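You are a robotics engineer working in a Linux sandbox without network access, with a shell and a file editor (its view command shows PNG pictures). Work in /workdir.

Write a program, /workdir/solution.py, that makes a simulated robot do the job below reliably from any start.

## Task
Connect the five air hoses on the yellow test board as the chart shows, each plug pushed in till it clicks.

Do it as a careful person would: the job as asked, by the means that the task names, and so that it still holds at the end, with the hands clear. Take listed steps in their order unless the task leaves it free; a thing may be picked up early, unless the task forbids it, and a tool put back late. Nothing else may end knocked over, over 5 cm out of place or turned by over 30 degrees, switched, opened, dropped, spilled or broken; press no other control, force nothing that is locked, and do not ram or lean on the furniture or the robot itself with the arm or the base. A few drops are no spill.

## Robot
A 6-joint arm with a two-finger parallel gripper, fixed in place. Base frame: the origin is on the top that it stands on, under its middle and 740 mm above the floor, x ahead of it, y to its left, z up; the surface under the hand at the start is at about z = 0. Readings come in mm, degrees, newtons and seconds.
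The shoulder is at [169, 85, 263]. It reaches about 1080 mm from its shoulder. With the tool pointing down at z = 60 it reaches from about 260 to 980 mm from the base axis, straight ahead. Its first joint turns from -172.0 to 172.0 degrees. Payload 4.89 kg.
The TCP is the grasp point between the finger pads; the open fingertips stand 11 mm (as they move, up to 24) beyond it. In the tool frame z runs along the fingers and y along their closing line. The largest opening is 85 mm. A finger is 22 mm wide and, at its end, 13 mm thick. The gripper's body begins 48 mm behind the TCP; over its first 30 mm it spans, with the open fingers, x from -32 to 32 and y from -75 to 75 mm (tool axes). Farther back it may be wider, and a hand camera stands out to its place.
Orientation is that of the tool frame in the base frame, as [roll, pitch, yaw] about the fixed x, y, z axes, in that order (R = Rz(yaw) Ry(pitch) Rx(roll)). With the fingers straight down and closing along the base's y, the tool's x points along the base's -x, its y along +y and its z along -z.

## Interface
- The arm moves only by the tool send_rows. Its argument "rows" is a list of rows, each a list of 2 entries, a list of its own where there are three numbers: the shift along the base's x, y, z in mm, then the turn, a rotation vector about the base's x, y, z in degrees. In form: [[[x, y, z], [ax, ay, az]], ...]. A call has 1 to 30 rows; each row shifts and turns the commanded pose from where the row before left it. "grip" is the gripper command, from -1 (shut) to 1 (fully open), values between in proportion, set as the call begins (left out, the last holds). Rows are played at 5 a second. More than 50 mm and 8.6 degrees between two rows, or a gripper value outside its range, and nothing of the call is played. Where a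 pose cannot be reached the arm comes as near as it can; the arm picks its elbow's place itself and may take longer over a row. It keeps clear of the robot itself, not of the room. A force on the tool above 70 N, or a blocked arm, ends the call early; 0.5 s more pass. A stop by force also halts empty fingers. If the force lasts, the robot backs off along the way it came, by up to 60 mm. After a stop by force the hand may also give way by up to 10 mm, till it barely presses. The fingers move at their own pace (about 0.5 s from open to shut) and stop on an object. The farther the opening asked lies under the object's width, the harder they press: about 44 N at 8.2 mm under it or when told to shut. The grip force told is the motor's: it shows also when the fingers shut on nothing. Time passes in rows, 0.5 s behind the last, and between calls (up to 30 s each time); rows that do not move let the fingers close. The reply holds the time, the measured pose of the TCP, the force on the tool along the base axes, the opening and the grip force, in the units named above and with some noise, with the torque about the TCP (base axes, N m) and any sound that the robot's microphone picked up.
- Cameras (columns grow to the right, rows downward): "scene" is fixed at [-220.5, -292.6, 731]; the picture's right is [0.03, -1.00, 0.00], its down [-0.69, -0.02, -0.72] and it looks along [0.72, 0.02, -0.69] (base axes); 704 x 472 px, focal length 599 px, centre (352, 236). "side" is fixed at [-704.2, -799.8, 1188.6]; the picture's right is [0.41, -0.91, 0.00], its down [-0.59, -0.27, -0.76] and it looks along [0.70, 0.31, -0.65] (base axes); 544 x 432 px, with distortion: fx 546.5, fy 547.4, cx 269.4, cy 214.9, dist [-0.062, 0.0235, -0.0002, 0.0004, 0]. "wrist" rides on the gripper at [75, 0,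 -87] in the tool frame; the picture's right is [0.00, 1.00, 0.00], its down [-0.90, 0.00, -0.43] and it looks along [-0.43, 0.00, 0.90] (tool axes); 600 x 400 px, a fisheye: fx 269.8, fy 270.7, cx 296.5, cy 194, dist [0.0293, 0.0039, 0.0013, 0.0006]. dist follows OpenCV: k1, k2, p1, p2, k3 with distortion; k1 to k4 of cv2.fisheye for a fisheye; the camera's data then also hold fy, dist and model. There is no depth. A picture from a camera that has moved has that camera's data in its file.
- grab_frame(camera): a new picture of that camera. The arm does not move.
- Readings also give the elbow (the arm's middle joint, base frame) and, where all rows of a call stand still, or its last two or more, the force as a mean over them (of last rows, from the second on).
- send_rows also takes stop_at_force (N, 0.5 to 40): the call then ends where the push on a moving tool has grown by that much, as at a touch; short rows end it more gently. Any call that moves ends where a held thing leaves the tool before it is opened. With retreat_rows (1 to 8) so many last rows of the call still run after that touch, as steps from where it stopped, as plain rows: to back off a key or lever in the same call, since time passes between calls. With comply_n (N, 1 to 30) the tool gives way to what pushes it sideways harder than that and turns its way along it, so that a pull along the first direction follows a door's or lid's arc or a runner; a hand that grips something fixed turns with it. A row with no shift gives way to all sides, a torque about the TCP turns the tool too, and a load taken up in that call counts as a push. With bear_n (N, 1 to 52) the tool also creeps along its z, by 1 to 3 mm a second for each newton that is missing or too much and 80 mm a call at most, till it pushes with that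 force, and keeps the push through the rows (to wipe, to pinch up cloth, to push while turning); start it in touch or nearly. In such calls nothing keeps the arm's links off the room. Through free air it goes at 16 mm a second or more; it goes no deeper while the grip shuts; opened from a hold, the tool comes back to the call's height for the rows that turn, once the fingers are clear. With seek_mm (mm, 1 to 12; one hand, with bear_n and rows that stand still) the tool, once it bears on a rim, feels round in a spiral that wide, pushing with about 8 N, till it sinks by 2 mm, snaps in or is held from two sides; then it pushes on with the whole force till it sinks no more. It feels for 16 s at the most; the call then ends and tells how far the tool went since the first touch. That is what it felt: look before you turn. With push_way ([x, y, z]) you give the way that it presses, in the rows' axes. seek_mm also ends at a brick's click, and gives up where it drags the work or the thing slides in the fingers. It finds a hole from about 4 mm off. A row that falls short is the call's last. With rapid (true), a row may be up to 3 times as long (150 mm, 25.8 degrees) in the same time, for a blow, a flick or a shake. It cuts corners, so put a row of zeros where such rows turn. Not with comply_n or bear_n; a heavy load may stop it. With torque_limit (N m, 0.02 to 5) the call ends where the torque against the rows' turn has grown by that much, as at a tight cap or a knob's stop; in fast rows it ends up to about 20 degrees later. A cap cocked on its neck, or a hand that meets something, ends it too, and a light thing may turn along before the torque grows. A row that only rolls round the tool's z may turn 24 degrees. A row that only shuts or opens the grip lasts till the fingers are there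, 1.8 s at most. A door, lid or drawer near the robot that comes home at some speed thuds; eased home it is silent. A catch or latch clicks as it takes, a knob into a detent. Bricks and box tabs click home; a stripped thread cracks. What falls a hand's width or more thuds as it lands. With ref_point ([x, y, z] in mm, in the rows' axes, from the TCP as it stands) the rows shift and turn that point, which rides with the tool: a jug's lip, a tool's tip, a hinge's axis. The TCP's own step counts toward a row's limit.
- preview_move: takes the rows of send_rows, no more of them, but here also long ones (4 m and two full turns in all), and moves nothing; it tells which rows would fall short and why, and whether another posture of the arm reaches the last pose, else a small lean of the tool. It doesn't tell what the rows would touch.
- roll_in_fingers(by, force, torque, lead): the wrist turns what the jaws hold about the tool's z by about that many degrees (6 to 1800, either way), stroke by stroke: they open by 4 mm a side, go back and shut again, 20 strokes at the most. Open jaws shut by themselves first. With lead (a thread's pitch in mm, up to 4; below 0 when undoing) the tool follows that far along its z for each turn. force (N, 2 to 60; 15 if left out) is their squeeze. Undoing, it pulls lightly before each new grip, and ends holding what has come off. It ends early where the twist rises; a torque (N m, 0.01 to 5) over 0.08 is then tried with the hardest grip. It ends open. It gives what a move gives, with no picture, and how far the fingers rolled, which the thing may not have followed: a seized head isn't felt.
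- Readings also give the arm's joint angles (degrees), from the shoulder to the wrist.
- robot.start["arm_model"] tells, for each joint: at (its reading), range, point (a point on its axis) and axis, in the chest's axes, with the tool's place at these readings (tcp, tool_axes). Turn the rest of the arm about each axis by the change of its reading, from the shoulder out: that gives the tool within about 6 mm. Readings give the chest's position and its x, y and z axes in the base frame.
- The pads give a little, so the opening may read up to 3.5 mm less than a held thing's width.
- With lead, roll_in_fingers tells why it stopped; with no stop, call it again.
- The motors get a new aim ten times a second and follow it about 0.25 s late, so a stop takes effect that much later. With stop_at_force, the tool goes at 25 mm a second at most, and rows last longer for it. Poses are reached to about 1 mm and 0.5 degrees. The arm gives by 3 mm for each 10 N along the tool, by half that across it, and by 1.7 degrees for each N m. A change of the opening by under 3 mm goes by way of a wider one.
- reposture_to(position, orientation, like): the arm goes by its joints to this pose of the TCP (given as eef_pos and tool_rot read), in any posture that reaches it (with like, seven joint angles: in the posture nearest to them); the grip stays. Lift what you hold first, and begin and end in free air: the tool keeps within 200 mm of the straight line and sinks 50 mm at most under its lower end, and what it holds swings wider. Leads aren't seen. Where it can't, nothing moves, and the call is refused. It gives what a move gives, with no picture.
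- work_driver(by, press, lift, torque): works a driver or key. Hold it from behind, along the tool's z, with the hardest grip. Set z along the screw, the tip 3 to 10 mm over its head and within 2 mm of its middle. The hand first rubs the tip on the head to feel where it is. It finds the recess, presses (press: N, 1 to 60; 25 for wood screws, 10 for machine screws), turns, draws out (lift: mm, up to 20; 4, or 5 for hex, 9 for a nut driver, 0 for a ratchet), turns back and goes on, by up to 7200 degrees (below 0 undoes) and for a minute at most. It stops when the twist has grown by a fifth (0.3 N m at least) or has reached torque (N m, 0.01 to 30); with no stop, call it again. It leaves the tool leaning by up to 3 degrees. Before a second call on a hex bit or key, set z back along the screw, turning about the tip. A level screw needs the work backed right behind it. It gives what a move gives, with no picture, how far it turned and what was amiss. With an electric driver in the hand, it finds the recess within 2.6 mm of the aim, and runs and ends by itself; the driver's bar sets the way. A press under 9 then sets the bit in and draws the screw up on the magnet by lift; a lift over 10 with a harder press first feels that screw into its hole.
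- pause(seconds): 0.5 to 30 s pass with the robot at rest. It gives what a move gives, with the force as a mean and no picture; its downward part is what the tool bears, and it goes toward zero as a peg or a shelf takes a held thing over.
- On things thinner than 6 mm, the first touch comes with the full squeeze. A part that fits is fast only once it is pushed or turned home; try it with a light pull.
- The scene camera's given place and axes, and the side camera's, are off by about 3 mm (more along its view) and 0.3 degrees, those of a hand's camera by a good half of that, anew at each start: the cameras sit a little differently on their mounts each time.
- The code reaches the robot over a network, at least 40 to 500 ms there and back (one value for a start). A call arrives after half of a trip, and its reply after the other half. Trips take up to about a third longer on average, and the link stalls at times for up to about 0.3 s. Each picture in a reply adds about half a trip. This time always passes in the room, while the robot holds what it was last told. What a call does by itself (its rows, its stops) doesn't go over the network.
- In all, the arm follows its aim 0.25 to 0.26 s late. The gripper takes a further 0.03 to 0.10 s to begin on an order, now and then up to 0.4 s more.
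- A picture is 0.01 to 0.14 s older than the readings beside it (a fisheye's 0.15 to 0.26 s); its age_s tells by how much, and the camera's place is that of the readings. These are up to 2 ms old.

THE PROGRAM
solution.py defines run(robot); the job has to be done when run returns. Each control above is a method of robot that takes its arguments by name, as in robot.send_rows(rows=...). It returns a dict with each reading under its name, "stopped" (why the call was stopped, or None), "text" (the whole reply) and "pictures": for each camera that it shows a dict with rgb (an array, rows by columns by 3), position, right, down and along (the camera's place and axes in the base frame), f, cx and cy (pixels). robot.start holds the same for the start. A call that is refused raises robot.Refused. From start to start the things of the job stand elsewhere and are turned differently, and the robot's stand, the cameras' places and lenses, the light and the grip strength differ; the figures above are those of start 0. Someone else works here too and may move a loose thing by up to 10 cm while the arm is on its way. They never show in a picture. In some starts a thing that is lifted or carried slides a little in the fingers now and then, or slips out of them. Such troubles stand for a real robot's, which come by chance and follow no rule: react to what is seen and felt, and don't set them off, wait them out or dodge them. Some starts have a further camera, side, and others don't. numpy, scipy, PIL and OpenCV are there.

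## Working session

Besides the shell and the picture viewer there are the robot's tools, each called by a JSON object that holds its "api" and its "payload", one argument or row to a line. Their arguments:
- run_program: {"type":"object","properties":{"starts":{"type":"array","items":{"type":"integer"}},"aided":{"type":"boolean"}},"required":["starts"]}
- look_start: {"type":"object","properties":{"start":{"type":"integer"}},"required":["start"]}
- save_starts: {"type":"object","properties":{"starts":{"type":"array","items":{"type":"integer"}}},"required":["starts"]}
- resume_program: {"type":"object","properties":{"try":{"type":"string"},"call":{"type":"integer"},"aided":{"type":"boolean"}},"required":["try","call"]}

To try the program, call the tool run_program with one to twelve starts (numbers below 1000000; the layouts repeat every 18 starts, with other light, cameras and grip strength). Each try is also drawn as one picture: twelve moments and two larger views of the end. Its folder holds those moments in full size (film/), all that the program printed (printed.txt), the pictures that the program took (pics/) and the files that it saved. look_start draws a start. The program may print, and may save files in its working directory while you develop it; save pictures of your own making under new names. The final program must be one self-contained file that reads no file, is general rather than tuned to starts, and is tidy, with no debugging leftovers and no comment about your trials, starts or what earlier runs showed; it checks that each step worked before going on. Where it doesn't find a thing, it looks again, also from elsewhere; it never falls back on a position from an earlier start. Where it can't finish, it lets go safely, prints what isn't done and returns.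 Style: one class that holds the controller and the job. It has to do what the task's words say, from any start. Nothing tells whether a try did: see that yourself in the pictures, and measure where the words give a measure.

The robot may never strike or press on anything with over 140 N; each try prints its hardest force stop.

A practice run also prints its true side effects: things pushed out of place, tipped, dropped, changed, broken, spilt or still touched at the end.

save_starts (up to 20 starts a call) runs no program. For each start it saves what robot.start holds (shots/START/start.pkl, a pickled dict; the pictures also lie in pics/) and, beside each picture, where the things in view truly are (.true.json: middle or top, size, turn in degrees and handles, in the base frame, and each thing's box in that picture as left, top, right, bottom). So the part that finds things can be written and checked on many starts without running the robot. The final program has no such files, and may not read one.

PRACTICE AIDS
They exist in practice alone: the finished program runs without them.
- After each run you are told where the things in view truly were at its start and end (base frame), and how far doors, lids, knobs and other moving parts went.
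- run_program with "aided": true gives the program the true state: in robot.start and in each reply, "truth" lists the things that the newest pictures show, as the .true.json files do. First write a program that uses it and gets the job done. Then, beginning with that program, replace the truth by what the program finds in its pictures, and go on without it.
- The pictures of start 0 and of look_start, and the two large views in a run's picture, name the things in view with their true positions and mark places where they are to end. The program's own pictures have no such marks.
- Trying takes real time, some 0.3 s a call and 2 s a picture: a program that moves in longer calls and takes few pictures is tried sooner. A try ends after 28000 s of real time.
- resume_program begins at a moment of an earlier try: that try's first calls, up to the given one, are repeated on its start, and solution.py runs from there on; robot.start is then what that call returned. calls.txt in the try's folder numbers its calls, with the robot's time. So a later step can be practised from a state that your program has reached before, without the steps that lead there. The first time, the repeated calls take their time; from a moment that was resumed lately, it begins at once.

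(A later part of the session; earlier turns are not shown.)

View /workdir/runs/019_start9/film.png

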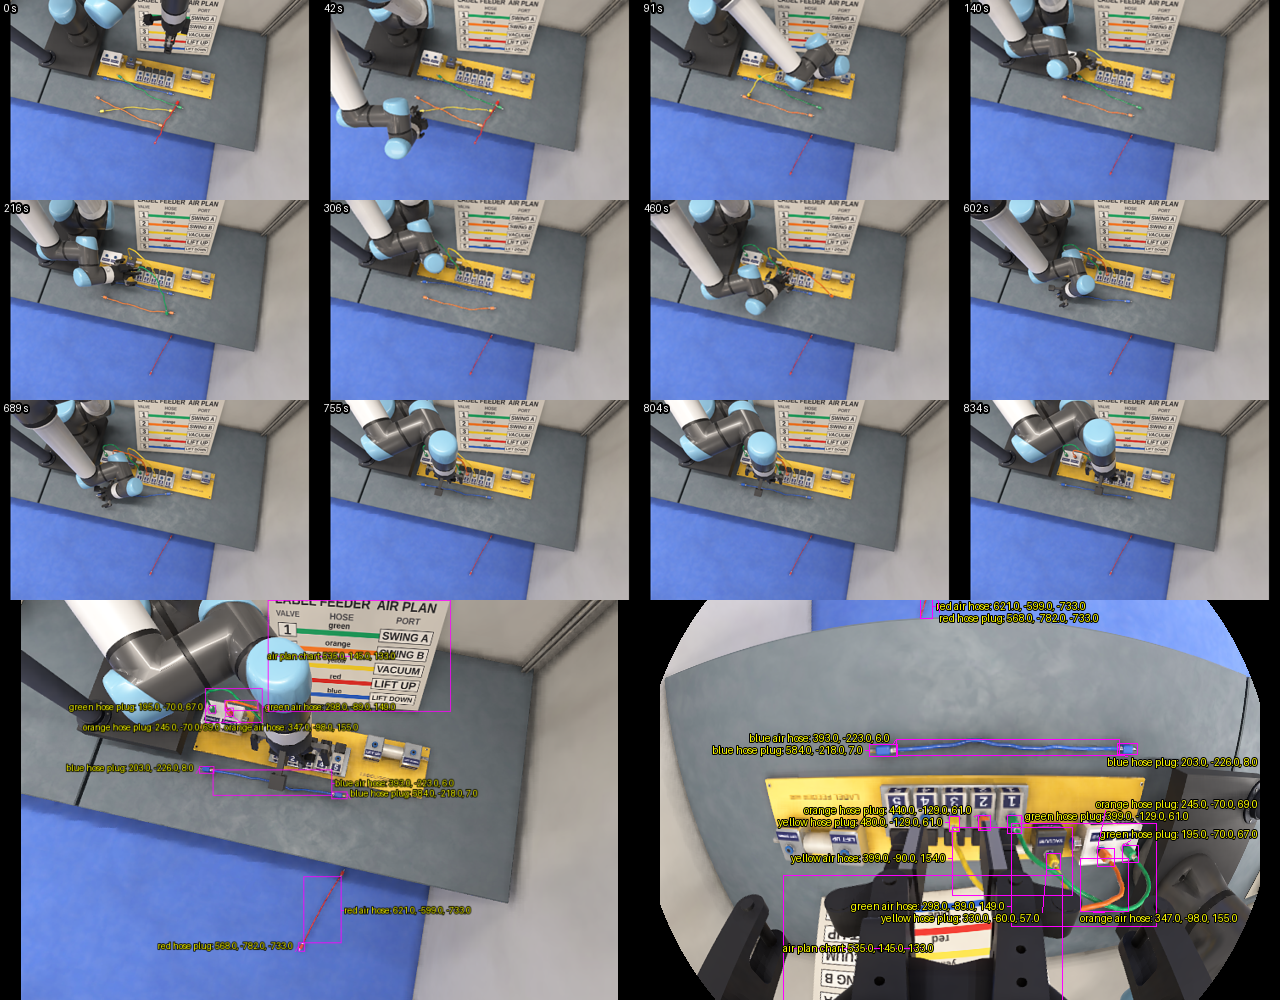

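```bash
cd /workdir/dev; wc -l *.py | tail -40; cat p1_head.py
```

```text
    48 ba.py
    50 base.py
    40 cam.py
    13 drift.py
    92 fake.py
    13 mont.py
     8 o1.py
     9 o10.py
    16 o11.py
    15 o12.py
    10 o13.py
    13 o14.py
    13 o15.py
    19 o2.py
    19 o3.py
    19 o4.py
    22 o5.py
    14 o6.py
    14 o7.py
     6 o8.py
     7 o9.py
   538 old_p4_a.py
   569 old_p4_b.py
   632 old_p4_c.py
   328 p1_head.py
   220 p2_vision.py
   327 p3_ctrl.py
   727 p4_job.py
     8 sub.py
    40 t_exp.py
     4 t_main.py
    11 t_survey.py
    23 tri.py
    31 viz.py
  3918 total
"""Connect the five air hoses on the yellow test board as the air plan chart shows.

Lengths are in mm, angles in degrees. Once the board is found, all places are in its frame: the origin lies
on the table under valve 3, x runs toward the lift cylinder, y toward the chart and z up.
"""
from contextlib import contextmanager
from itertools import combinations, product
from types import SimpleNamespace

import cv2
import numpy as np
from scipy.ndimage import gaussian_filter1d, minimum_filter1d
from scipy.optimize import least_squares
from scipy.spatial.distance import cdist
from scipy.spatial.transform import Rotation

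UP = np.array([0.0, 0.0, 1.0])

# The chart: which hose joins which valve to which port.
PLAN = {
    "yellow": ("valve 3", "VACUUM"),
    "green": ("valve 1", "SWING A"),
    "orange": ("valve 2", "SWING B"),
    "red": ("valve 4", "LIFT UP"),
    "blue": ("valve 5", "LIFT DOWN"),
}
# A connected hose is in the hand's way at the sockets of these others, so they come first.
COMES_AFTER = {"yellow": (), "green": ("yellow",), "orange": ("yellow", "green"), "red": (), "blue": ("red",)}
HUES = {"red": (-14, 12), "orange": (13, 36), "yellow": (39, 72), "green": (110, 170), "blue": (214, 230)}

# The board: the mouths of its sockets, and its solid parts as lowest and highest corners.
SOCKETS = {name: np.array(place, float) for name, place in {
    "valve 1": (-80, 0, 52), "valve 2": (-40, 0, 52), "valve 3": (0, 0, 52), "valve 4": (40, 0, 52),
    "valve 5": (80, 0, 52), "SWING A": (-285, 59, 58), "SWING B": (-235, 59, 58), "VACUUM": (-150, 69, 48),
    "LIFT UP": (170, 59, 58), "LIFT DOWN": (275, 59, 58)}.items()}
BOARD_PARTS = np.array([
    [(-330, -47, 0), (330, 103, 6)], [(-110, -41, 0), (110, 49, 14)], [(-96, -38, 0), (96, 48, 44)],
    [(-310, 22, 0), (-210, 88, 50)], [(-210, 45, 0), (-190, 65, 38)], [(-174, 31, 0), (-126, 91, 40)],
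    [(-126, 60, 0), (-88, 78, 32)], [(146, 24, 0), (299, 88, 50)], [(299, 50, 0), (330, 62, 34)]], float)
# The robot's own plate and the mast on it, in the base frame.
ROBOT_PLATE = np.array([(-120, -208, 0), (153, 140, 101)], float)
ROBOT_MAST, MAST_RADIUS = np.array([-80.0, -168.0]), 40.0

# A plug, along its axis from the middle of its square body toward the tip.
BODY_HALF = np.array([10.0, 7.0, 7.0])
TIP, TAIL = 23.0, -20.0
# How high over its socket's mouth a seated plug has the middle of its body, and that of its metal collar.
SEATED, COLLAR = 11.0, 26.7
# The tip's end, and how far from a socket's axis it is when it touches the socket's outside.
TIP_LEVER, TOUCH_GAP = 21.0, 10.8
HOSE_RADIUS, HOSE_LENGTH = 3.2, 340.0
# The free end of a hose hangs so far behind a plug that dips so much, and rests so far from a seated plug.
HANG_REACH, HANG_DIP, LANDING_REACH = 160.0, 48.0, 265.0
# Seen from that plug it lies on one of these bearings, and drifts by this part of the plug's turn.
BEARINGS, DRIFT = np.arange(165.0, 376.0, 6.0), 0.26
# To lay a hose down, its plug follows this path (reach, height, dip), which keeps the free end trailing.
TRAIL = 60.0
TRAILING_PATH = ((220, 255, 38), (305, 195, 28), (370, 130, 18), (410, 70, 9), (430, 16, 0))

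# The hand: the reach of the fingertips, the opening for a pick, and balls (x, y, z, radius) round its body.
FINGER_REACH, FINGER_HALF_WIDTH, FINGER_THICK = 24.3, 11.0, 13.0
PICK_OPENING, BACK_OFF = 26.0, 55.0
SLANTS = (42.0, 49.0, 35.0, 56.0)
HAND_BALLS = np.array([
    (0, 27, -28, 17), (0, -27, -28, 17), (0, 61, -42, 16), (0, -61, -42, 16), (0, 58, -68, 18), (0, -58, -68, 18),
    (0, 25, -65, 24), (0, -25, -65, 24), (0, 0, -75, 32), (0, 0, -105, 39), (0, 0, -135, 40), (0, 0, -165, 41),
    (0, 0, -200, 45), (0, 0, -242, 52), (0, 0, -270, 48), (85, 0, -100, 20), (55, 0, -114, 10),
    (-40, 0, -100, 25)], float)


def unit(v):
    return v / np.maximum(np.linalg.norm(v, axis=-1, keepdims=True), 1e-9)


def heading(azimuth, dip=0.0):
    """The unit vector at this azimuth that dips so far below the level."""
    a, d = np.radians(azimuth), np.radians(dip)
    return np.stack(np.broadcast_arrays(np.cos(a) * np.cos(d), np.sin(a) * np.cos(d), -np.sin(d)), -1)


def azimuth_of(v):
    return np.degrees(np.arctan2(v[..., 1], v[..., 0]))


def dip_of(v):
    return np.degrees(np.arctan2(-v[2], np.hypot(v[0], v[1])))


def wrap(angle):
    return (angle + 180.0) % 360.0 - 180.0


def turn(axis, angle):
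    return Rotation.from_rotvec(np.asarray(axis, float) * angle, degrees=True).as_matrix()


def tool_axes(azimuth, tilt):
    """Tool axes as columns: the camera on the side of the azimuth, the fingers swung toward it by the tilt."""
    x, z = heading(azimuth, -tilt), heading(azimuth, 90.0 - tilt)
    return np.stack([x, np.cross(z, x), z], -1)


def box_distance(points, box):
    """Signed distance of points from an upright box."""
    beyond = np.maximum(box[0] - points, points - box[1])
    return np.linalg.norm(np.maximum(beyond, 0), axis=-1) + np.minimum(beyond.max(-1), 0)


def ramp(value, low, high):
    return np.clip((value - low) / (high - low), 0, 1)


def spread(*options):
    """All combinations of some options, one array for each."""
    return np.array(list(product(*options)), float).T


def usual_hold(slant):
    """How a plug sits in fingers that slant so much against it."""
    axis, back = heading(0, slant - 90), heading(0, slant)
    return SimpleNamespace(place=FINGER_REACH * UP - 5 * axis + 2 * back, slant=slant)


def corrected_hold(hold, offset, lean):
    """The hold of an upright plug whose tip stands farther toward the hand, and which leans so much that way."""
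    shift = (offset - TIP_LEVER * np.sin(np.radians(lean))) * tool_axes(0, -hold.slant)[0]
    return SimpleNamespace(**{**vars(hold), "place": hold.place + shift, "slant": hold.slant + lean})


def held_pose(hold, centre, azimuth, dip):
    """The tool pose that has a held plug at this place, dipping so far, the camera toward the azimuth."""
    rotation = tool_axes(azimuth, 90 - hold.slant - dip)
    return centre - rotation @ hold.place, rotation


def socket_pose(hold, socket, azimuth, depth):
    """The tool pose that has a held plug upright, its tip so deep in a socket."""
    return held_pose(hold, SOCKETS[socket] + (TIP - depth) * UP, azimuth, 90.0)


def hanging_place(spot, facing, height):
    """Where to hold a plug so that the other end of its hose hangs over a spot."""
    return spot * (1, 1, 0) + HANG_REACH * heading(facing) + np.multiply.outer(height, UP)


def landing_spot(socket, bearing):
    return SOCKETS[socket] * (1, 1, 0) + LANDING_REACH * heading(bearing)


def bearing_of(socket, place):
    return wrap(azimuth_of(place - SOCKETS[socket]) - 270) + 270


def crowding(azimuth, trailing):
    """The cost of having the hand on the side to which the held hose trails."""
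    return np.maximum(85 - np.abs(wrap(azimuth - trailing)), 0) ** 2 / 200


def turning_cost(angle):
    """The cost of turning a plug so far that it drags the free end of its hose along."""
    return np.maximum(np.abs(angle) - 60, 0) ** 2 / 300


def hose_bow(socket, plug, axis):
    """Points along a hose that rises from a socket and bows over to a plug with this middle and axis."""
    start, end = SOCKETS[socket] + (SEATED - TAIL) * UP, plug + TAIL * axis
    t = np.linspace(0, 1, 24)[:, None]
    for handle in range(40, 260, 5):
        curve = ((1 - t) ** 3 * start + 3 * t * (1 - t) ** 2 * (start + handle * UP)
                 + 3 * t * t * (1 - t) * (end - handle * axis) + t ** 3 * end)
        if np.linalg.norm(np.diff(curve, axis=0), axis=1).sum() >= HOSE_LENGTH:
            break
    return curve


def hose_curtain(bow):
    """Points in and under a bow, where the hand could hook it, and how far the hose may stray from each."""
    top = bow[1::2]
    points = np.concatenate([top - drop * UP for drop in (0, 35, 70)])
    stray = np.tile(0.15 * np.maximum(top[:, 2] - 90, 0), 3)
    wanted = (points[:, 2] > 85) | (np.arange(len(points)) < len(top))
    return points[wanted], stray[wanted]


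def finger_points(opening, step=8.0):
    """Points in the outer ends of both fingers, in the tool frame."""
    def span(start, end):
        return np.linspace(start, end, 1 + int(np.ceil(abs(end - start) / step)))

    return np.array([(x, side * y, z) for side in (-1, 1) for y in span(opening / 2, opening / 2 + FINGER_THICK)
                     for x in span(-FINGER_HALF_WIDTH, FINGER_HALF_WIDTH) for z in span(FINGER_REACH, 1.0)])


def make_view(picture, balance=1.0):
    """A picture, with its colours balanced, and its camera in the base frame."""
    u, _, v = np.linalg.svd(np.array([picture["right"], picture["down"], picture["along"]], float))
    return SimpleNamespace(
        rgb=np.ascontiguousarray(picture["rgb"] * (balance / 255), np.float32),
        position=np.array(picture["position"], float), axes=u @ v,
        focal=np.array([picture["f"], picture.get("fy", picture["f"])], float),
        centre=np.array([picture["cx"], picture["cy"]], float), fisheye=picture.get("model") == "fisheye",
        dist=np.array(picture.get("dist", [0.0] * 5), float), colours={},
        free=np.ones(picture["rgb"].shape[:2], np.float32))


def placed_view(view, origin, axes, mount):
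    """The view in another frame, with the camera's mounting error (shift and turn) taken out."""
    position = view.position + mount[:3] @ view.axes
    return SimpleNamespace(**{**vars(view), "position": (position - origin) @ axes,
                              "axes": turn(mount[3:], 1.0) @ view.axes @ axes})


def project(view, points):
    q = (np.asarray(points, float) - view.position) @ view.axes.T
    k = view.dist
    if view.fisheye:
        r = np.maximum(np.hypot(q[..., 0], q[..., 1]), 1e-9)
        angle = np.arctan2(r, q[..., 2])
        s = angle * angle
        gain = angle * (1 + s * (k[0] + s * (k[1] + s * (k[2] + s * k[3])))) / r
    else:
        depth = np.maximum(q[..., 2], 1e-3)
        s = np.minimum((q[..., 0] ** 2 + q[..., 1] ** 2) / depth ** 2, 1.0)
        gain = (1 + s * (k[0] + s * (k[1] + s * k[4]))) / depth
    return q[..., :2] * gain[..., None] * view.focal + view.centre


def sight_line(view, points):
    return unit(np.asarray(points, float) - view.position)


def sample(view, image, points):
    """The values of an image of this view where the points appear; 0 outside it."""
    uv = np.clip(project(view, points), -9999, 9999).astype(np.float32)
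    flat = uv.reshape(-1, 2)
    grid = np.concatenate([flat, np.zeros((-len(flat) % 1024, 2), np.float32)]).reshape(-1, 1024, 2)
    values = cv2.remap(image, grid, None, cv2.INTER_LINEAR)
    return values.reshape(-1, *image.shape[2:])[:len(flat)].reshape(uv.shape[:-1] + image.shape[2:])


def level_grid(x_range, y_range, z, step):
    x, y = np.meshgrid(np.arange(*x_range, step), np.arange(*y_range, step))
    return np.stack([x, y, np.full(x.shape, float(z))], -1)


def hue_map(view, hues, pale=0.25, full=0.45):
    """For each pixel, from 0 to 1, how clearly it has a hue in this range."""
    if "hsv" not in view.colours:
        view.colours["hsv"] = cv2.cvtColor(view.rgb, cv2.COLOR_RGB2HSV)
    hue, saturation, value = cv2.split(view.colours["hsv"])
    inside = (hues[1] - hues[0]) / 2 - np.abs(wrap(hue - (hues[0] + hues[1]) / 2))
    return (ramp(inside, -2, 2) * ramp(saturation, pale, full) * ramp(value, 0.08, 0.2)).astype(np.float32)


def spot_kernel(core, ring, step):
    """A filter that gives the mean over a disc less the mean over a ring round it."""
    half = int(np.ceil(ring[1] / step))
    r = np.hypot(*np.meshgrid(*[np.arange(-half, half + 1) * step] * 2))
    disc, band = ramp(core - r, -step, step), ramp(np.minimum(r - ring[0], ring[1] - r), -step, step)
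    return (disc / disc.sum() - band / band.sum()).astype(np.float32)


def find_yellow_board(views, ruled_out):
    """The rough middle and direction (either way round) of the board, and how well it showed."""
    step = 10.0
    grid = level_grid((-1300, 1300), (-1300, 1300), 5, step)
    possible = np.hypot(grid[..., 0], grid[..., 1]) < 880
    for place in ruled_out:
        possible &= np.linalg.norm(grid - place, axis=-1) > 150
    yellow = sum(sample(view, cv2.blur(hue_map(view, (34, 64)) * view.free, (3, 3)), grid) for view in views)
    x, y = np.meshgrid(*[np.arange(-40, 41) * step] * 2)
    half = (BOARD_PARTS[0, 1] - BOARD_PARTS[0, 0]) / 2
    best = (0.0, None, None)
    for yaw in range(0, 180, 3):
        c, s, _ = heading(yaw)
        out = np.maximum(np.abs(x * c + y * s) - half[0], np.abs(y * c - x * s) - half[1])
        kernel = ((out < 0) * 1.0 - (out >= 0) * (out < 40) * 0.5) / (out < 0).sum()
        score = cv2.filter2D(yellow, -1, kernel.astype(np.float32)) * possible
        peak = np.unravel_index(score.argmax(), score.shape)
        if score[peak] > best[0]:
            best = (float(score[peak]), grid[peak] * (1, 1, 0), float(yaw))
    return best


def match_sockets(view, middle, yaw):
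    """Slide the pattern of the ten sockets over the blue spots in a view: score, origin and yaw."""
    step, reach = 1.5, 80
    blue = hue_map(view, (195, 226), 0.12, 0.35)
    kernel = spot_kernel(6.5, (9.5, 13), step)
    spots = {}
    for z in {place[2] for place in SOCKETS.values()}:
        grid = level_grid((-480, 480), (-480, 480), z, step) + middle
        spots[z] = np.clip(cv2.filter2D(sample(view, blue, grid), -1, kernel), 0, 0.5)
    best = (0.0, None, None)
    for guess in np.add.outer([yaw, yaw + 180], np.arange(-10, 10.1, 0.4)).ravel():
        axes = turn(UP, guess)
        total = 0
        for place in SOCKETS.values():
            column, row = np.round(((axes @ place)[:2] + 480) / step).astype(int)
            total = total + spots[place[2]][row - reach:row + reach + 1, column - reach:column + reach + 1]
        row, column = np.unravel_index(total.argmax(), total.shape)
        if total[row, column] > best[0]:
            best = (float(total[row, column]), middle + np.array([column - reach, row - reach, 0]) * step, guess)
    return best


def find_bore(view, mouth):
    """The pixel of the dark bore in the blue ring of the socket near this place, or None."""
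    step = 0.25
    grid = level_grid((-12, 12.1), (-12, 12.1), 0, step)
    if sample(view, view.free, mouth + grid[::16, ::16]).min() < 0.5:
        return None
    rgb = sample(view, view.rgb, mouth + grid)
    blueness = (rgb[..., 2] - rgb[..., 0]) / (rgb[..., 2] + rgb[..., 0] + 0.08)
    score = cv2.filter2D(blueness, -1, -spot_kernel(3.2, (4.3, 6.0), step))
    score[np.hypot(grid[..., 0], grid[..., 1]) > 5.5] = 0
    if score.max() < 0.1:
        return None
    weight = np.maximum(score - 0.85 * score.max(), 0)
    return project(view, mouth + (grid * weight[..., None]).sum((0, 1)) / weight.sum())


def free_pixels(view, opening):
    """1 where the hand camera sees past the hand and its lens's rim."""
    rows, columns = np.indices(view.rgb.shape[:2])
    right, down = (columns - view.centre[0]) / view.focal[0], (rows - view.centre[1]) / view.focal[1]
    hand = (down > 0.33) | ((down > 0.06) & (np.abs(right) < 0.11 + 0.0042 * opening + 0.55 * (down - 0.06)))
    return ((np.hypot(right, down) < 1.08) & ~hand).astype(np.float32)
```

```bash
cd /workdir/dev; cat p2_vision.py
```

```text
def pixel_rays(view, pixels):
    """Unit sight lines through pixels of the fisheye."""
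    xy = (np.asarray(pixels, float) - view.centre) / view.focal
    radius = np.maximum(np.linalg.norm(xy, axis=-1, keepdims=True), 1e-9)
    angle, k = radius, view.dist
    for _ in range(4):
        s = angle * angle
        angle = radius / (1 + s * (k[0] + s * (k[1] + s * (k[2] + s * k[3]))))
    return np.concatenate([xy / radius * np.sin(angle), np.cos(angle)], -1) @ view.axes


def board_pixels(view):
    """1 where the view shows the board, whose yellow is that of the yellow hose."""
    if "board" not in view.colours:
        rays = pixel_rays(view, np.indices(view.free.shape)[::-1].transpose(1, 2, 0))
        places = view.position + rays * ((view.position[2] - 5) / np.maximum(-rays[..., 2:], 1e-3))
        view.colours["board"] = (box_distance(places, BOARD_PARTS[0]) < 3).astype(np.float32)
    return view.colours["board"]


def colour_map(view, colour):
    """For each pixel, from 0 to 1, how clearly it has a hose's colour; the board's shadows are nearly orange."""
    if colour not in view.colours:
        view.colours[colour] = hue_map(view, HUES[colour], 0.17, 0.35)
        if colour == "orange":
            view.colours[colour] *= 1 - board_pixels(view) * hue_map(view, (27, 60), 0.1, 0.2)
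    return view.colours[colour]


def telling_pixels(view, colour):
    """1 where a hose of this colour would stand out if it were there."""
    return view.free * (1 - board_pixels(view)) if colour == "yellow" else view.free


def presence(views, colour, points):
    """For each point, from 0 to 1, how surely a hose of this colour is there: all views must agree."""
    least, seen = np.ones(points.shape[:-1]), np.zeros(points.shape[:-1], bool)
    for view in views:
        telling = sample(view, telling_pixels(view, colour), points) > 0.9
        least = np.where(telling, np.minimum(least, sample(view, colour_map(view, colour), points)), least)
        seen |= telling
    return least * seen


def touched_volume(views, colour, centre, points):
    """For each set of points near a place: how many lie in, or just over, a hose of this colour."""
    step, low = 2.0, np.r_[centre[:2] - 44, max(centre[2] - 20, 3)]
    shape = np.array([45, 45, 20])
    taken = presence(views, colour, low + step * np.indices(shape).transpose(1, 2, 3, 0)) > 0.5
    cells = np.clip(np.round((points - 2 * UP - low) / step).astype(int), 0, shape - 1)
    return taken[cells[..., 0], cells[..., 1], cells[..., 2]].sum(-1)


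def find_table_edge(views):
    """The y at which the table's colour ends in front of the board."""
    grid = level_grid((-200, 200), (-400, -60), 0, 4)
    rows = np.median([np.median(sample(view, view.rgb, grid), 1) for view in views], 0)
    tints = rows / (rows.mean(1, keepdims=True) + 1e-3)
    jumps = np.linalg.norm(tints[2:] - tints[:-2], axis=1) + np.linalg.norm(rows[2:] - rows[:-2], axis=1)
    return float(grid[1 + jumps.argmax(), 0, 1])


def body_rays(view, colour):
    """Sight lines to the patches of a colour that are as thick and as short as a plug's body."""
    mask = (colour_map(view, colour) * telling_pixels(view, colour) > 0.5).astype(np.uint8)
    rays = []
    for outline in cv2.findContours(mask, cv2.RETR_CCOMP, cv2.CHAIN_APPROX_NONE)[0]:
        left, top, width, height = cv2.boundingRect(outline)
        if min(width, height) < 4:
            continue
        patch = cv2.drawContours(np.zeros((height + 2, width + 2), np.uint8), [outline], -1, 1, -1,
                                 offset=(1 - left, 1 - top))
        depth = cv2.distanceTransform(patch, cv2.DIST_L2, cv2.DIST_MASK_PRECISE)
        core = np.argwhere(depth > 0.75 * depth.max())[:, ::-1] + (left - 1, top - 1)
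        ray = pixel_rays(view, core.mean(0))
        scale = (view.position[2] - 15) / max(-ray[2], 0.05) / view.focal[0]
        if 5.0 < depth.max() * scale < 13 and np.ptp(core, axis=0).max() * scale < 22:
            rays.append(ray)
    return rays


def body_shift(view, colour, centre, axis):
    """How far a plug lies along its axis from where it is thought to be, and how well it shows (up to 1)."""
    step = 0.25
    sight = sight_line(view, centre)
    across = unit(np.cross(sight, axis))
    face = centre + BODY_HALF[1] * np.cross(across, axis)
    points = face + np.arange(-29, 29.1, step)[:, None, None] * axis + np.array([-1.5, 0, 1.5])[:, None] * across
    profile = 2 * sample(view, colour_map(view, colour), points).mean(1) - 1
    pattern = np.where(np.abs(np.arange(-16, 16.1, step)) < BODY_HALF[0] + 0.4, 1.0, -1.0)
    scores = np.correlate(profile, pattern) / len(pattern)
    shifts = np.arange(-13, 13.1, step)
    return shifts[scores > scores.max() - 0.02].mean() + 1.5 * np.tan(np.arcsin(sight @ axis)), scores.max()


def collar_rise(view, colour, mouth):
    """How far the plug in a socket stands above its seat, by its bare collar, and how well that shows (up to 1)."""
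    step = 0.2
    front = unit((view.position - mouth) * (1, 1, 0))
    heights, sides = np.arange(-13, 23.1, step)[:, None, None], np.arange(-5, 5.1, step)[:, None]
    points = mouth + 4 * front + (COLLAR + heights) * UP + sides * np.cross(UP, front)
    image = 2 * sample(view, colour_map(view, colour), points) - 1
    pattern = np.outer(np.where(np.abs(np.arange(-9, 9.1, step)) < 4, -1, 1), np.ones(15)).astype(np.float32)
    scores = cv2.matchTemplate(image, pattern, cv2.TM_CCORR) / pattern.size
    rows = np.nonzero(scores > scores.max() - 0.06)[0]
    return step * rows.mean() - 4, scores.max()


def length_on_board(views, colour):
    """How long a stretch of a hose lies on the board and its parts."""
    step = 2.0
    grid = level_grid((-320, 320), (-25, 100), 0, step)
    for low, high in BOARD_PARTS:
        grid[((grid >= low) & (grid <= high))[..., :2].all(-1), 2] = high[2]
    found = np.max([presence(views, colour, grid + rise * UP) for rise in (3, 10, 17, 24, 31)], 0) > 0.6
    for mouth in SOCKETS.values():
        found &= np.linalg.norm((grid - mouth)[..., :2], axis=-1) > 14
    patches = cv2.connectedComponentsWithStats(found.astype(np.uint8))[2][1:]
    return step * np.hypot(patches[:, 2], patches[:, 3]).max(initial=0)


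def plug_axes(azimuth, dip, roll):
    """A plug's axes as columns: toward its tip, then across its flats."""
    return Rotation.from_euler("ZYX", [azimuth, dip, roll], degrees=True).as_matrix()


def ray_gap(rays, offset, axes, half):
    """How far sight lines pass outside a box whose middle lies at this offset from the eye."""
    normals = unit(np.cross((rays @ axes)[:, None], np.eye(3)))
    return (np.abs(normals @ (offset @ axes)) - np.abs(normals) @ half).max(1)


def plug_gaps(view, rays, v):
    """For a plug's middle and angles: how far sight lines pass its body, its stub of hose and its metal parts."""
    axes = plug_axes(*v[3:6])

    def rod(start, end, radius):
        offset = v[:3] + axes[:, 0] * (start + end) / 2 - view.position
        return ray_gap(rays, offset, axes, np.array([(end - start) / 2 - radius, 0, 0])) - radius

    return (ray_gap(rays, v[:3] - view.position, axes, BODY_HALF - 2) - 2, rod(TAIL - 22, TAIL, HOSE_RADIUS),
            rod(TAIL, TIP, 4.0))


def plug_pixels(view, colour, v):
    """The pixels round a plug that tell of its outline: their sight lines, their colour and their size."""
    scale = np.linalg.norm(v[:3] - view.position) / view.focal[0]
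    reach = np.arange(-int(36 / scale), int(36 / scale) + 1, max(1, int(0.7 / scale)))
    pixels = np.round(project(view, v[:3])).astype(int) + np.stack(np.meshgrid(reach, reach), -1).reshape(-1, 2)
    pixels = pixels[((pixels >= 0) & (pixels < view.free.shape[::-1])).all(1)]
    at = (pixels[:, 1], pixels[:, 0])
    rays = pixel_rays(view, pixels)
    body, stub, metal = plug_gaps(view, rays, v)
    hidden = sum(colour_map(view, other)[at] for other in HUES if other not in (colour, "yellow")) > 0.3
    from_middle = np.linalg.norm(np.cross(rays, v[:3] - view.position), axis=1)
    stub_end = np.linalg.norm(np.cross(sight_line(view, v[:3]), plug_axes(*v[3:6])[:, 0])) * (12 - TAIL)
    useful = (body < 5) | ((np.minimum(stub, metal) < 4) & (from_middle < stub_end))
    useful &= (telling_pixels(view, colour)[at] > 0.5) & ~hidden & ~((metal < 0.5) & (body < 1))
    return rays[useful], colour_map(view, colour)[at][useful], scale


def aim_plug(views, colour, centre):
    """The azimuth and dip in which a plug points, from where its hose shows."""
    angles = np.array(list(product(range(0, 360, 5), range(-24, 85, 6))), float)
    points = centre + heading(*angles.T)[:, None] * np.array([-23, -27, -31, -35, -15, 17])[:, None]
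    weights = np.array([1, 1, 1, 0.5, -0.7, -0.7])
    score = sum(sample(view, cv2.blur(colour_map(view, colour), (3, 3)), points) @ weights for view in views)
    return angles[score.argmax()]


def fit_plug(views, colour, centre, angles=None):
    """Lay a plug's outline over its colour in several views."""
    views = [view for view in views if sample(view, view.free, centre) > 0.5]
    if len(views) < 2:
        return None
    v = np.r_[centre, np.r_[aim_plug(views, colour, centre), 0] if angles is None else angles, 0]
    for _ in range(3):
        patches = [plug_pixels(view, colour, v) for view in views]

        def misfits(change):
            w = v + change
            gaps = [np.minimum(*plug_gaps(view, rays, w)[:2]) - w[6] for view, (rays, _, _) in zip(views, patches)]
            return [(1 - np.tanh(gap / (0.3 + 0.6 * scale))) / 2 - seen
                    for gap, (_, seen, scale) in zip(gaps, patches)]

        def residuals(change):
            return np.concatenate(misfits(change) + [(v + change)[5:] / (25, 0.5), change[:5] / 30])

        change = least_squares(residuals, np.zeros(7), x_scale=[1, 1, 1, 5, 5, 10, 0.5], max_nfev=8, ftol=1e-3).x
        errors = [np.sqrt(np.mean(error ** 2)) if len(error) > 20 else 1.0 for error in misfits(change)]
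        v = v + change
    axis = heading(*v[3:5])
    behind = v[:3] + axis * np.arange(TAIL - 16, TAIL - 3, 2.0)[:, None]
    stub = np.mean([sample(view, colour_map(view, colour), behind) for view in views])
    sound = max(errors) < 0.3 and abs(v[6]) < 2 and stub > 0.4
    return SimpleNamespace(colour=colour, centre=v[:3], angles=v[3:6], axis=axis, sound=sound, errors=errors, grow=v[6], stub=stub)


def find_plugs(views, colour):
    """The loose plugs of a colour that show in at least two views."""
    sightings = [(view, ray) for view in views for ray in body_rays(view, colour)]
    places = []
    for (first, a), (second, b) in combinations(sightings, 2):
        if first is second or a @ b > 0.99:
            continue
        s, t = np.linalg.lstsq(np.stack([a, -b], 1), second.position - first.position, rcond=None)[0]
        near, far = first.position + s * a, second.position + t * b
        place = (near + far) / 2
        fixed = (any(np.hypot(*(place - mouth)[:2]) < 10 for mouth in SOCKETS.values())
                 or box_distance(place, BOARD_PARTS.transpose(1, 0, 2)).min() < 2)
        if np.linalg.norm(near - far) < 5 and 1 < place[2] < 75 and place[1] < 105 and not fixed:
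            places.append((a @ b, place))
    plugs, tried = [], []
    for _, place in sorted(places, key=lambda entry: entry[0]):
        if all(np.linalg.norm(place - other) > 10 for other in tried):
            tried.append(place)
            plugs.append(fit_plug(views, colour, place))
    return [plug for plug in plugs if plug and plug.sound]
```

```bash
cd /workdir/dev; cat p3_ctrl.py
```

```text
class HoseJob:
    """Drives the arm and does the job."""

    def __init__(self, robot):
        self.robot = robot
        self.reading = robot.start
        self.origin, self.axes = np.zeros(3), np.eye(3)
        self.mount = np.zeros(6)
        self.balance = 1.0
        self.board_found = False
        self.table_edge = None
        self.opening = float(robot.start["opening"])
        self.heard = ""
        self.hold = None
        self.seated = {}
        self.bows = {}
        self.landings = dict.fromkeys(PLAN, 270.0)
        self.refused = []
        self.shifted = []
        self.planned = {}
        self.botched = []
        self.pressed = []
        self.setbacks = 0
        self.tries = dict.fromkeys(PLAN, 0)
        self.doubt = False
        self.read_arm(robot.start)

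    # The arm's geometry

    def read_arm(self, start):
        model = start["arm_model"]
        point, axis = np.array(model["point"], float), np.array(model["axis"], float)
        point += start["chest position"]
        tcp = np.array(model["tcp"], float) + start["chest position"]

        def flat_length(v):
            return np.linalg.norm(v - (v @ axis[1]) * axis[1])

        self.arm = SimpleNamespace(
            pivot=point[0], side=(point[5] - point[0]) @ axis[1], upper=flat_length(point[3] - point[1]),
            fore=flat_length(point[4] - point[3]), wrist=abs((tcp - point[5]) @ axis[5]),
            tool=abs((tcp - point[5]) @ axis[6]), ranges=np.delete(np.array(model["range"], float), 2, 0))

    def wrist_axes(self, positions, fingers):
        """For TCP places and finger directions in the base frame: the wrist's place and the arm's axes there."""
        wrist = positions - self.arm.tool * fingers
        out = wrist - self.arm.pivot
        radius = np.maximum(np.hypot(out[:, 0], out[:, 1]), self.arm.side + 1)
        swing = azimuth_of(out) - np.degrees(np.arcsin(self.arm.side / radius))
        left = heading(swing + 90)
        return wrist, swing, left, unit(np.cross(left, fingers))

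    def posture(self, positions, rotations):
        """Joint angles (elbow up), how many degrees the nearest is from its end, and balls round the arm."""
        arm = self.arm
        positions, rotations = positions @ self.axes.T + self.origin, self.axes @ rotations
        x, z = rotations[:, :, 0], rotations[:, :, 2]
        wrist, swing, left, back = self.wrist_axes(positions, z)
        ahead = heading(swing)
        knuckle = wrist + arm.wrist * back
        out, high = ((knuckle - arm.pivot) * ahead).sum(1), knuckle[:, 2] - arm.pivot[2]
        bend = np.arccos(np.clip((out ** 2 + high ** 2 - arm.upper ** 2 - arm.fore ** 2)
                                 / (2 * arm.upper * arm.fore), -1, 1))
        lean = np.arctan2(out, high) - np.arctan2(arm.fore * np.sin(bend), arm.upper + arm.fore * np.cos(bend))
        pitch = np.arctan2(back[:, 2], -(back * ahead).sum(1))
        joints = np.degrees(np.stack([
            np.radians(wrap(swing)), lean, bend, lean + bend - pitch, np.arccos(np.clip((z * left).sum(1), -1, 1)),
            np.arctan2((x * np.cross(z, back)).sum(1), (x * back).sum(1))], 1))
        spare = np.minimum(joints - arm.ranges[:, 0], arm.ranges[:, 1] - joints)
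        spare[:, 2] = np.minimum(spare[:, 2], joints[:, 2] - 14)
        spare[:, 4] = np.minimum(spare[:, 4], np.minimum(joints[:, 4], 180 - joints[:, 4]) - 18)
        elbow = arm.pivot + arm.upper * (np.sin(lean)[:, None] * ahead + np.cos(lean)[:, None] * UP)
        inner = knuckle - (arm.side - 7) * left
        balls = [knuckle + 40 * back, knuckle, (knuckle + wrist) / 2, (knuckle + inner) / 2, inner,
                 0.8 * inner + 0.2 * elbow, 0.6 * inner + 0.4 * elbow, 0.3 * inner + 0.7 * elbow]
        balls += [elbow + side * left for side in (7, 70, 120, 155)]
        upper = [arm.pivot + 138 * left + part * (elbow - arm.pivot) for part in (0, 0.25, 0.5, 0.75)]
        return (joints, spare.min(1), (np.stack(balls, 1) - self.origin) @ self.axes,
                (np.stack(upper, 1) - self.origin) @ self.axes)

    # Clearance

    @contextmanager
    def ignoring(self, colour, socket=None):
        """Leave the bow of a hose, and the plug in a socket, out of the clearances for a while."""
        bows, seated = self.bows, self.seated
        self.bows = {other: bow for other, bow in bows.items() if other != colour}
        self.seated = {other: hose for other, hose in seated.items() if other != socket}
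        try:
            yield
        finally:
            self.bows, self.seated = bows, seated

    def room_distance(self, points):
        """Distance of points from all that is fixed: table, board, seated plugs, chart, walls, the robot's foot."""
        base = points @ self.axes.T + self.origin
        column = np.hypot(base[..., 0] - self.arm.pivot[0], base[..., 1] - self.arm.pivot[1]) - 72
        distance = np.minimum(box_distance(base, ROBOT_PLATE), np.maximum(column, base[..., 2] - 340))
        mast = np.linalg.norm(base[..., :2] - ROBOT_MAST, axis=-1) - MAST_RADIUS
        distance = np.minimum(distance, np.minimum(mast, points[..., 2]))
        if not self.board_found:
            return distance
        x, y, z = points[..., 0], points[..., 1], points[..., 2]
        chart = np.maximum((108 + 0.3 * z - y) * 0.95, z - 270)
        distance = np.minimum(distance, np.minimum(chart, np.minimum(390 - y, 590 - x)))
        low = z < 170
        near, nearest = points[low], distance[low]
        for part in BOARD_PARTS:
            nearest = np.minimum(nearest, box_distance(near, part))
        for name, mouth in SOCKETS.items():
            top = mouth[2] + (SEATED - TAIL if name in self.seated else 0)
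            off = np.hypot(near[:, 0] - mouth[0], near[:, 1] - mouth[1]) - 8.5
            nearest = np.minimum(nearest, np.maximum(off, near[:, 2] - top))
        distance[low] = nearest
        return distance

    def clearances(self, positions, rotations, opening=PICK_OPENING, slack=0.0):
        """For many poses: joints, spare joint travel, room at the fingertips and the rest, depth into hose bows."""
        joints, spare, arm_balls, upper_arm = self.posture(positions, rotations)
        fingers = positions[:, None] + finger_points(opening) @ rotations.transpose(0, 2, 1)
        hand = positions[:, None] + HAND_BALLS[:, :3] @ rotations.transpose(0, 2, 1)
        balls = np.concatenate([hand, arm_balls], 1)
        radii = np.concatenate([HAND_BALLS[:, 3], [48.0] * 8, [62.0] * 4])
        body = (self.room_distance(balls) - radii).min(1)
        own = np.linalg.norm(hand[:, :, None] - upper_arm[:, None], axis=-1) - HAND_BALLS[:, 3, None] - 66
        brush = np.zeros(len(positions))
        for colour, bow in self.bows.items():
            curtain, stray = hose_curtain(bow)
            margin = slack + stray + (10 if len(self.seated_ends(colour)) == 2 else 18)
            gap = cdist(balls.reshape(-1, 3), curtain).reshape(len(balls), -1, len(curtain)) - radii[:, None]
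            tips = cdist(fingers[:, ::7].reshape(-1, 3), curtain).reshape(len(balls), -1, len(curtain))
            brush += (np.clip(margin - np.minimum(gap.min(1), tips.min(1)), 0, 50) ** 2).sum(1) / 120
        return SimpleNamespace(joints=joints, spare=spare, tips=self.room_distance(fingers).min(1),
                               body=np.minimum(body, own.min((1, 2))), brush=brush)

    def pose_costs(self, positions, rotations, tips=15.0, body=12.0, opening=PICK_OPENING, slack=0.0):
        """A cost for each pose, infinite where the arm can't or mustn't go, and the joint angles."""
        room = self.clearances(np.asarray(positions), np.asarray(rotations), opening, slack)
        cost = room.brush + 0.5 * np.maximum(12 - room.spare, 0) + 0.3 * np.maximum(25 - room.body, 0)
        return np.where((room.spare > 3) & (room.tips >= tips) & (room.body >= body), cost, np.inf), room.joints

    # Moving

    @property
    def pose(self):
        rotation = Rotation.from_euler("xyz", self.reading["tool_rot"], degrees=True).as_matrix()
        return (np.array(self.reading["eef_pos"], float) - self.origin) @ self.axes, self.axes.T @ rotation

    def send(self, rows, **options):
        self.reading = self.robot.send_rows(rows=rows, **options)
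        self.heard += " " + str(self.reading.get("heard") or "")
        return self.reading["stopped"]

    def rest(self, rows=1, **options):
        return self.send([[[0, 0, 0], [0, 0, 0]]] * rows, **options)

    def set_opening(self, opening):
        self.opening = opening
        self.rest(3, grip=opening / 42.5 - 1)

    def trace(self, poses, shift=30.0, swing=7.5):
        """Closely spaced poses along straight legs, rolling the wrist the way round that its range allows."""
        positions, rotations = [poses[0][0][None]], [poses[0][1][None]]
        rolls = self.posture(np.array([p for p, _ in poses]), np.array([r for _, r in poses]))[0][:, 5]
        for (p0, r0), (p1, r1), roll0, roll1 in zip(poses, poses[1:], rolls, rolls[1:]):
            t = np.linspace(0, 1, 61)[:, None]
            places, z = p0 + t * (p1 - p0), unit(r0[:, 2] + t * (r1[:, 2] - r0[:, 2]))
            back = self.wrist_axes(places @ self.axes.T + self.origin, z @ self.axes.T)[3] @ self.axes
            roll = np.radians(roll0 + t * (roll1 - roll0))
            x = np.cos(roll) * back + np.sin(roll) * np.cross(z, back)
            frames = np.stack([x, np.cross(z, x), z], -1)
            turns = np.degrees(np.arccos(np.clip(((frames[1:] * frames[:-1]).sum((1, 2)) - 1) / 2, -1, 1)))
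            effort = np.r_[0, np.cumsum(np.maximum(turns / swing, np.linalg.norm(p1 - p0) / 60 / shift) + 1e-9)]
            marks = np.interp(np.linspace(0, effort[-1], int(effort[-1]) + 2)[1:], effort, np.arange(61))
            low = np.minimum(marks.astype(int), 59)
            u, _, v = np.linalg.svd(frames[low] + (marks - low)[:, None, None] * (frames[low + 1] - frames[low]))
            positions.append(p0 + marks[:, None] / 60 * (p1 - p0))
            rotations.append(u @ v)
        return np.concatenate(positions), np.concatenate(rotations)

    def path_cost(self, poses, margin=15.0):
        """Length plus brushing of a path; infinite if it comes closer to things than its own ends do."""
        positions, rotations = self.trace(poses, 20.0, 10.0)
        room = self.clearances(positions, rotations, self.opening, margin)
        for values, wanted in ((room.spare, 2.0), (room.tips, margin), (room.body, margin)):
            if values.min() < min(wanted, values[0], values[-1]) - 1:
                return np.inf
        return 0.3 * len(positions) + 0.5 * room.brush.sum()

    def follow(self, poses, shift=30.0, swing=7.5, settle=1, **options):
        """Go through these poses; gives the reason if the move was stopped."""
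        positions, rotations = self.trace([self.pose] + list(poses), shift, swing)
        shifts = np.diff(positions, axis=0) @ self.axes.T
        turns = Rotation.from_matrix(rotations[1:] @ rotations[:-1].transpose(0, 2, 1)).as_rotvec(degrees=True)
        rows = [[s.tolist(), t.tolist()] for s, t in zip(shifts, turns @ self.axes.T)]
        rows += [[[0, 0, 0], [0, 0, 0]]] * settle
        for first in range(0, len(rows), 30):
            stopped = self.send(rows[first:first + 30], **options)
            if stopped:
                return stopped
            if np.linalg.norm(self.pose[0] - positions[min(first + 30, len(shifts))]) > 12:
                return "the arm fell short"
        return None

    def move(self, poses, shift=30.0, swing=7.5, **options):
        stopped = self.follow(poses, shift, swing, **options)
        if stopped:
            raise RuntimeError(f"a move ended early ({stopped})")

    def route(self, start, goal):
        """The cheapest of a few ways between two poses: its cost and its poses."""
        ways = [[goal]]
        for height, forward in product((150, 240, 310), (0, 140)):
            over = [(np.array([p[0], min(p[1], -forward) if forward else p[1], max(p[2], height)]), r)
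                    for p, r in (start, goal)]
            ways += [[over[0], over[1], goal], [over[0], goal], [over[1], goal]]
        costs = [self.path_cost([start] + way) for way in ways]
        if min(costs) == np.inf:
            for x, height, azimuth in product((-60, 120), (220, 300), (110, 180, 250)):
                ways.append([(np.array([x, -150.0, height]), tool_axes(azimuth, 0)), goal])
                costs.append(self.path_cost([start] + ways[-1]))
        return min(costs), ways[int(np.argmin(costs))]

    def travel(self, poses, costs=0.0):
        """Take the empty hand to the handiest of these poses; gives its index."""
        if not len(poses):
            raise RuntimeError("no pose to go to")
        positions, rotations = np.array([p for p, _ in poses]), np.array([r for _, r in poses])
        total, joints = self.pose_costs(positions, rotations, slack=15.0)
        total = 2 * total + costs + np.abs(joints[:, 5] - self.reading["joint angles"][-1]) / 40
        for index in np.argsort(total)[:6]:
            if total[index] < np.inf:
                cost, way = self.route(self.pose, poses[index])
                if cost < np.inf:
                    self.move(way, 35.0, 8.0, settle=2)
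                    return index
        raise RuntimeError("no clear way for the arm")

    # Looking

    def placed(self, view):
        return placed_view(view, self.origin, self.axes, self.mount)

    def raw_look(self):
        reply = self.robot.grab_frame(camera="wrist")
        self.truth = reply.get("truth")
        self.heard += " " + str(reply.get("heard") or "")
        view = make_view(reply["pictures"]["wrist"], self.balance)
        view.free = free_pixels(view, self.reading["opening"])
        return view

    def look(self):
        return self.placed(self.raw_look())

    @staticmethod
    def viewpoint(eye, target, azimuth):
        """The pose that puts the hand camera at the eye, with the target a little above the picture's middle."""
        sight = unit(np.asarray(target, float) - eye)
        y = unit(np.cross(sight, heading(azimuth)))
        z = turn(y, 14.0) @ sight
        rotation = np.stack([np.cross(y, z), y, z], -1)
        return eye - rotation @ (75.0, 0.0, -87.0), rotation

    def look_at(self, target, offsets, azimuths, costs=None):
        """Move the hand camera to one of these offsets from the target; earlier entries are preferred."""
        costs = 4.0 * np.arange(len(offsets)) if costs is None else costs
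        choices = list(product(enumerate(offsets), enumerate(azimuths)))
        target = np.asarray(target, float)
        self.travel([self.viewpoint(target + offset, target, azimuth) for (_, offset), (_, azimuth) in choices],
                    np.array([costs[i] + 2.0 * j for (i, _), (j, _) in choices]))

    def locate_board(self):
        """Find the board by its colour, then fix it, and the hand camera's mounting, by the sockets."""
        views = [make_view(picture) for name, picture in self.robot.start["pictures"].items() if name != "wrist"]
        position, rotation = self.pose
        self.opening = PICK_OPENING
        self.move([(np.r_[position[:2], max(position[2], 340.0)], rotation)], 25.0, grip=PICK_OPENING / 42.5 - 1)
        ruled_out = []
        for swing in (None, 0, 90, -90):
            if swing is not None:
                self.travel([(np.r_[position[:2], 400.0], tool_axes(azimuth_of(-position) + swing, 0))])
                views += [self.raw_look(), make_view(self.robot.grab_frame(camera="scene")["pictures"]["scene"])]
            score, middle, yaw = find_yellow_board(views, ruled_out)
            if score < 0.15:
                continue
            inward = unit((self.arm.pivot - middle) * (1, 1, 0))
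            self.look_at(middle + 50 * UP, [390 * UP + back * inward for back in (0, 70, 140, 220)],
                         (yaw - 90, yaw + 90))
            views.append(self.raw_look())
            score, origin, yaw = match_sockets(views[-1], middle, yaw)
            if score > 1.5:
                self.origin, self.axes, self.board_found = origin, turn(UP, yaw), True
                table = sample(self.placed(views[-1]), views[-1].rgb, level_grid((-300, 300), (-200, -60), 0, 5))
                self.balance = 1 / np.median(table / (table.mean(-1, keepdims=True) + 1e-3), (0, 1))
                return self.calibrate()
            ruled_out.append(middle)
        raise RuntimeError("the yellow board was not found")

    def calibrate(self):
        views = []
        for target, offset, azimuths in (
                ((-190, 40, 52), (30, -40, 200), (270, 290, 250)), ((-10, 0, 52), (0, -120, 130), (270, 250, 290)),
                ((170, 40, 52), (-50, -40, 200), (250, 230, 210)), ((30, 0, 52), (-80, -20, 170), (180, 200, 160)),
                ((-40, 0, 52), (0, -20, 200), (90, 110, 130))):
            try:
                self.look_at(target, [np.add(offset, (back, -20 * up, 40 * up))
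                                      for up in (0, 1, 2) for back in (0, -60, 60)], azimuths)
                views.append(self.raw_look())
            except RuntimeError:
                continue
        for _ in range(2):
            marks = [(view, mouth, find_bore(self.placed(view), mouth)) for view in views for mouth in SOCKETS.values()
                     if np.linalg.norm(self.placed(view).position - mouth) < 300]
            marks = [mark for mark in marks if mark[2] is not None]
            if len(marks) < 10:
                raise RuntimeError("too few of the board's sockets could be seen")

            def misfit(v):
                origin, axes = self.origin + v[:3], turn(UP, v[3]) @ self.axes
                errors = [project(placed_view(view, origin, axes, v[4:]), mouth) - pixel for view, mouth, pixel in marks]
                return np.r_[np.ravel(errors) / 0.3, (self.origin[2] + v[2]) / 0.5, v[4:7] / 2.0, v[7:] / 0.2]

            fit = least_squares(misfit, np.r_[np.zeros(4), self.mount], loss="cauchy", f_scale=2.0, diff_step=None).x
            self.origin, self.axes, self.mount = self.origin + fit[:3], turn(UP, fit[3]) @ self.axes, fit[4:]
        self.note("calibration", len(marks), np.median(np.abs(misfit(np.r_[np.zeros(4), self.mount]))) * 0.3, self.origin, azimuth_of(self.axes[:, 0]), self.mount)
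```

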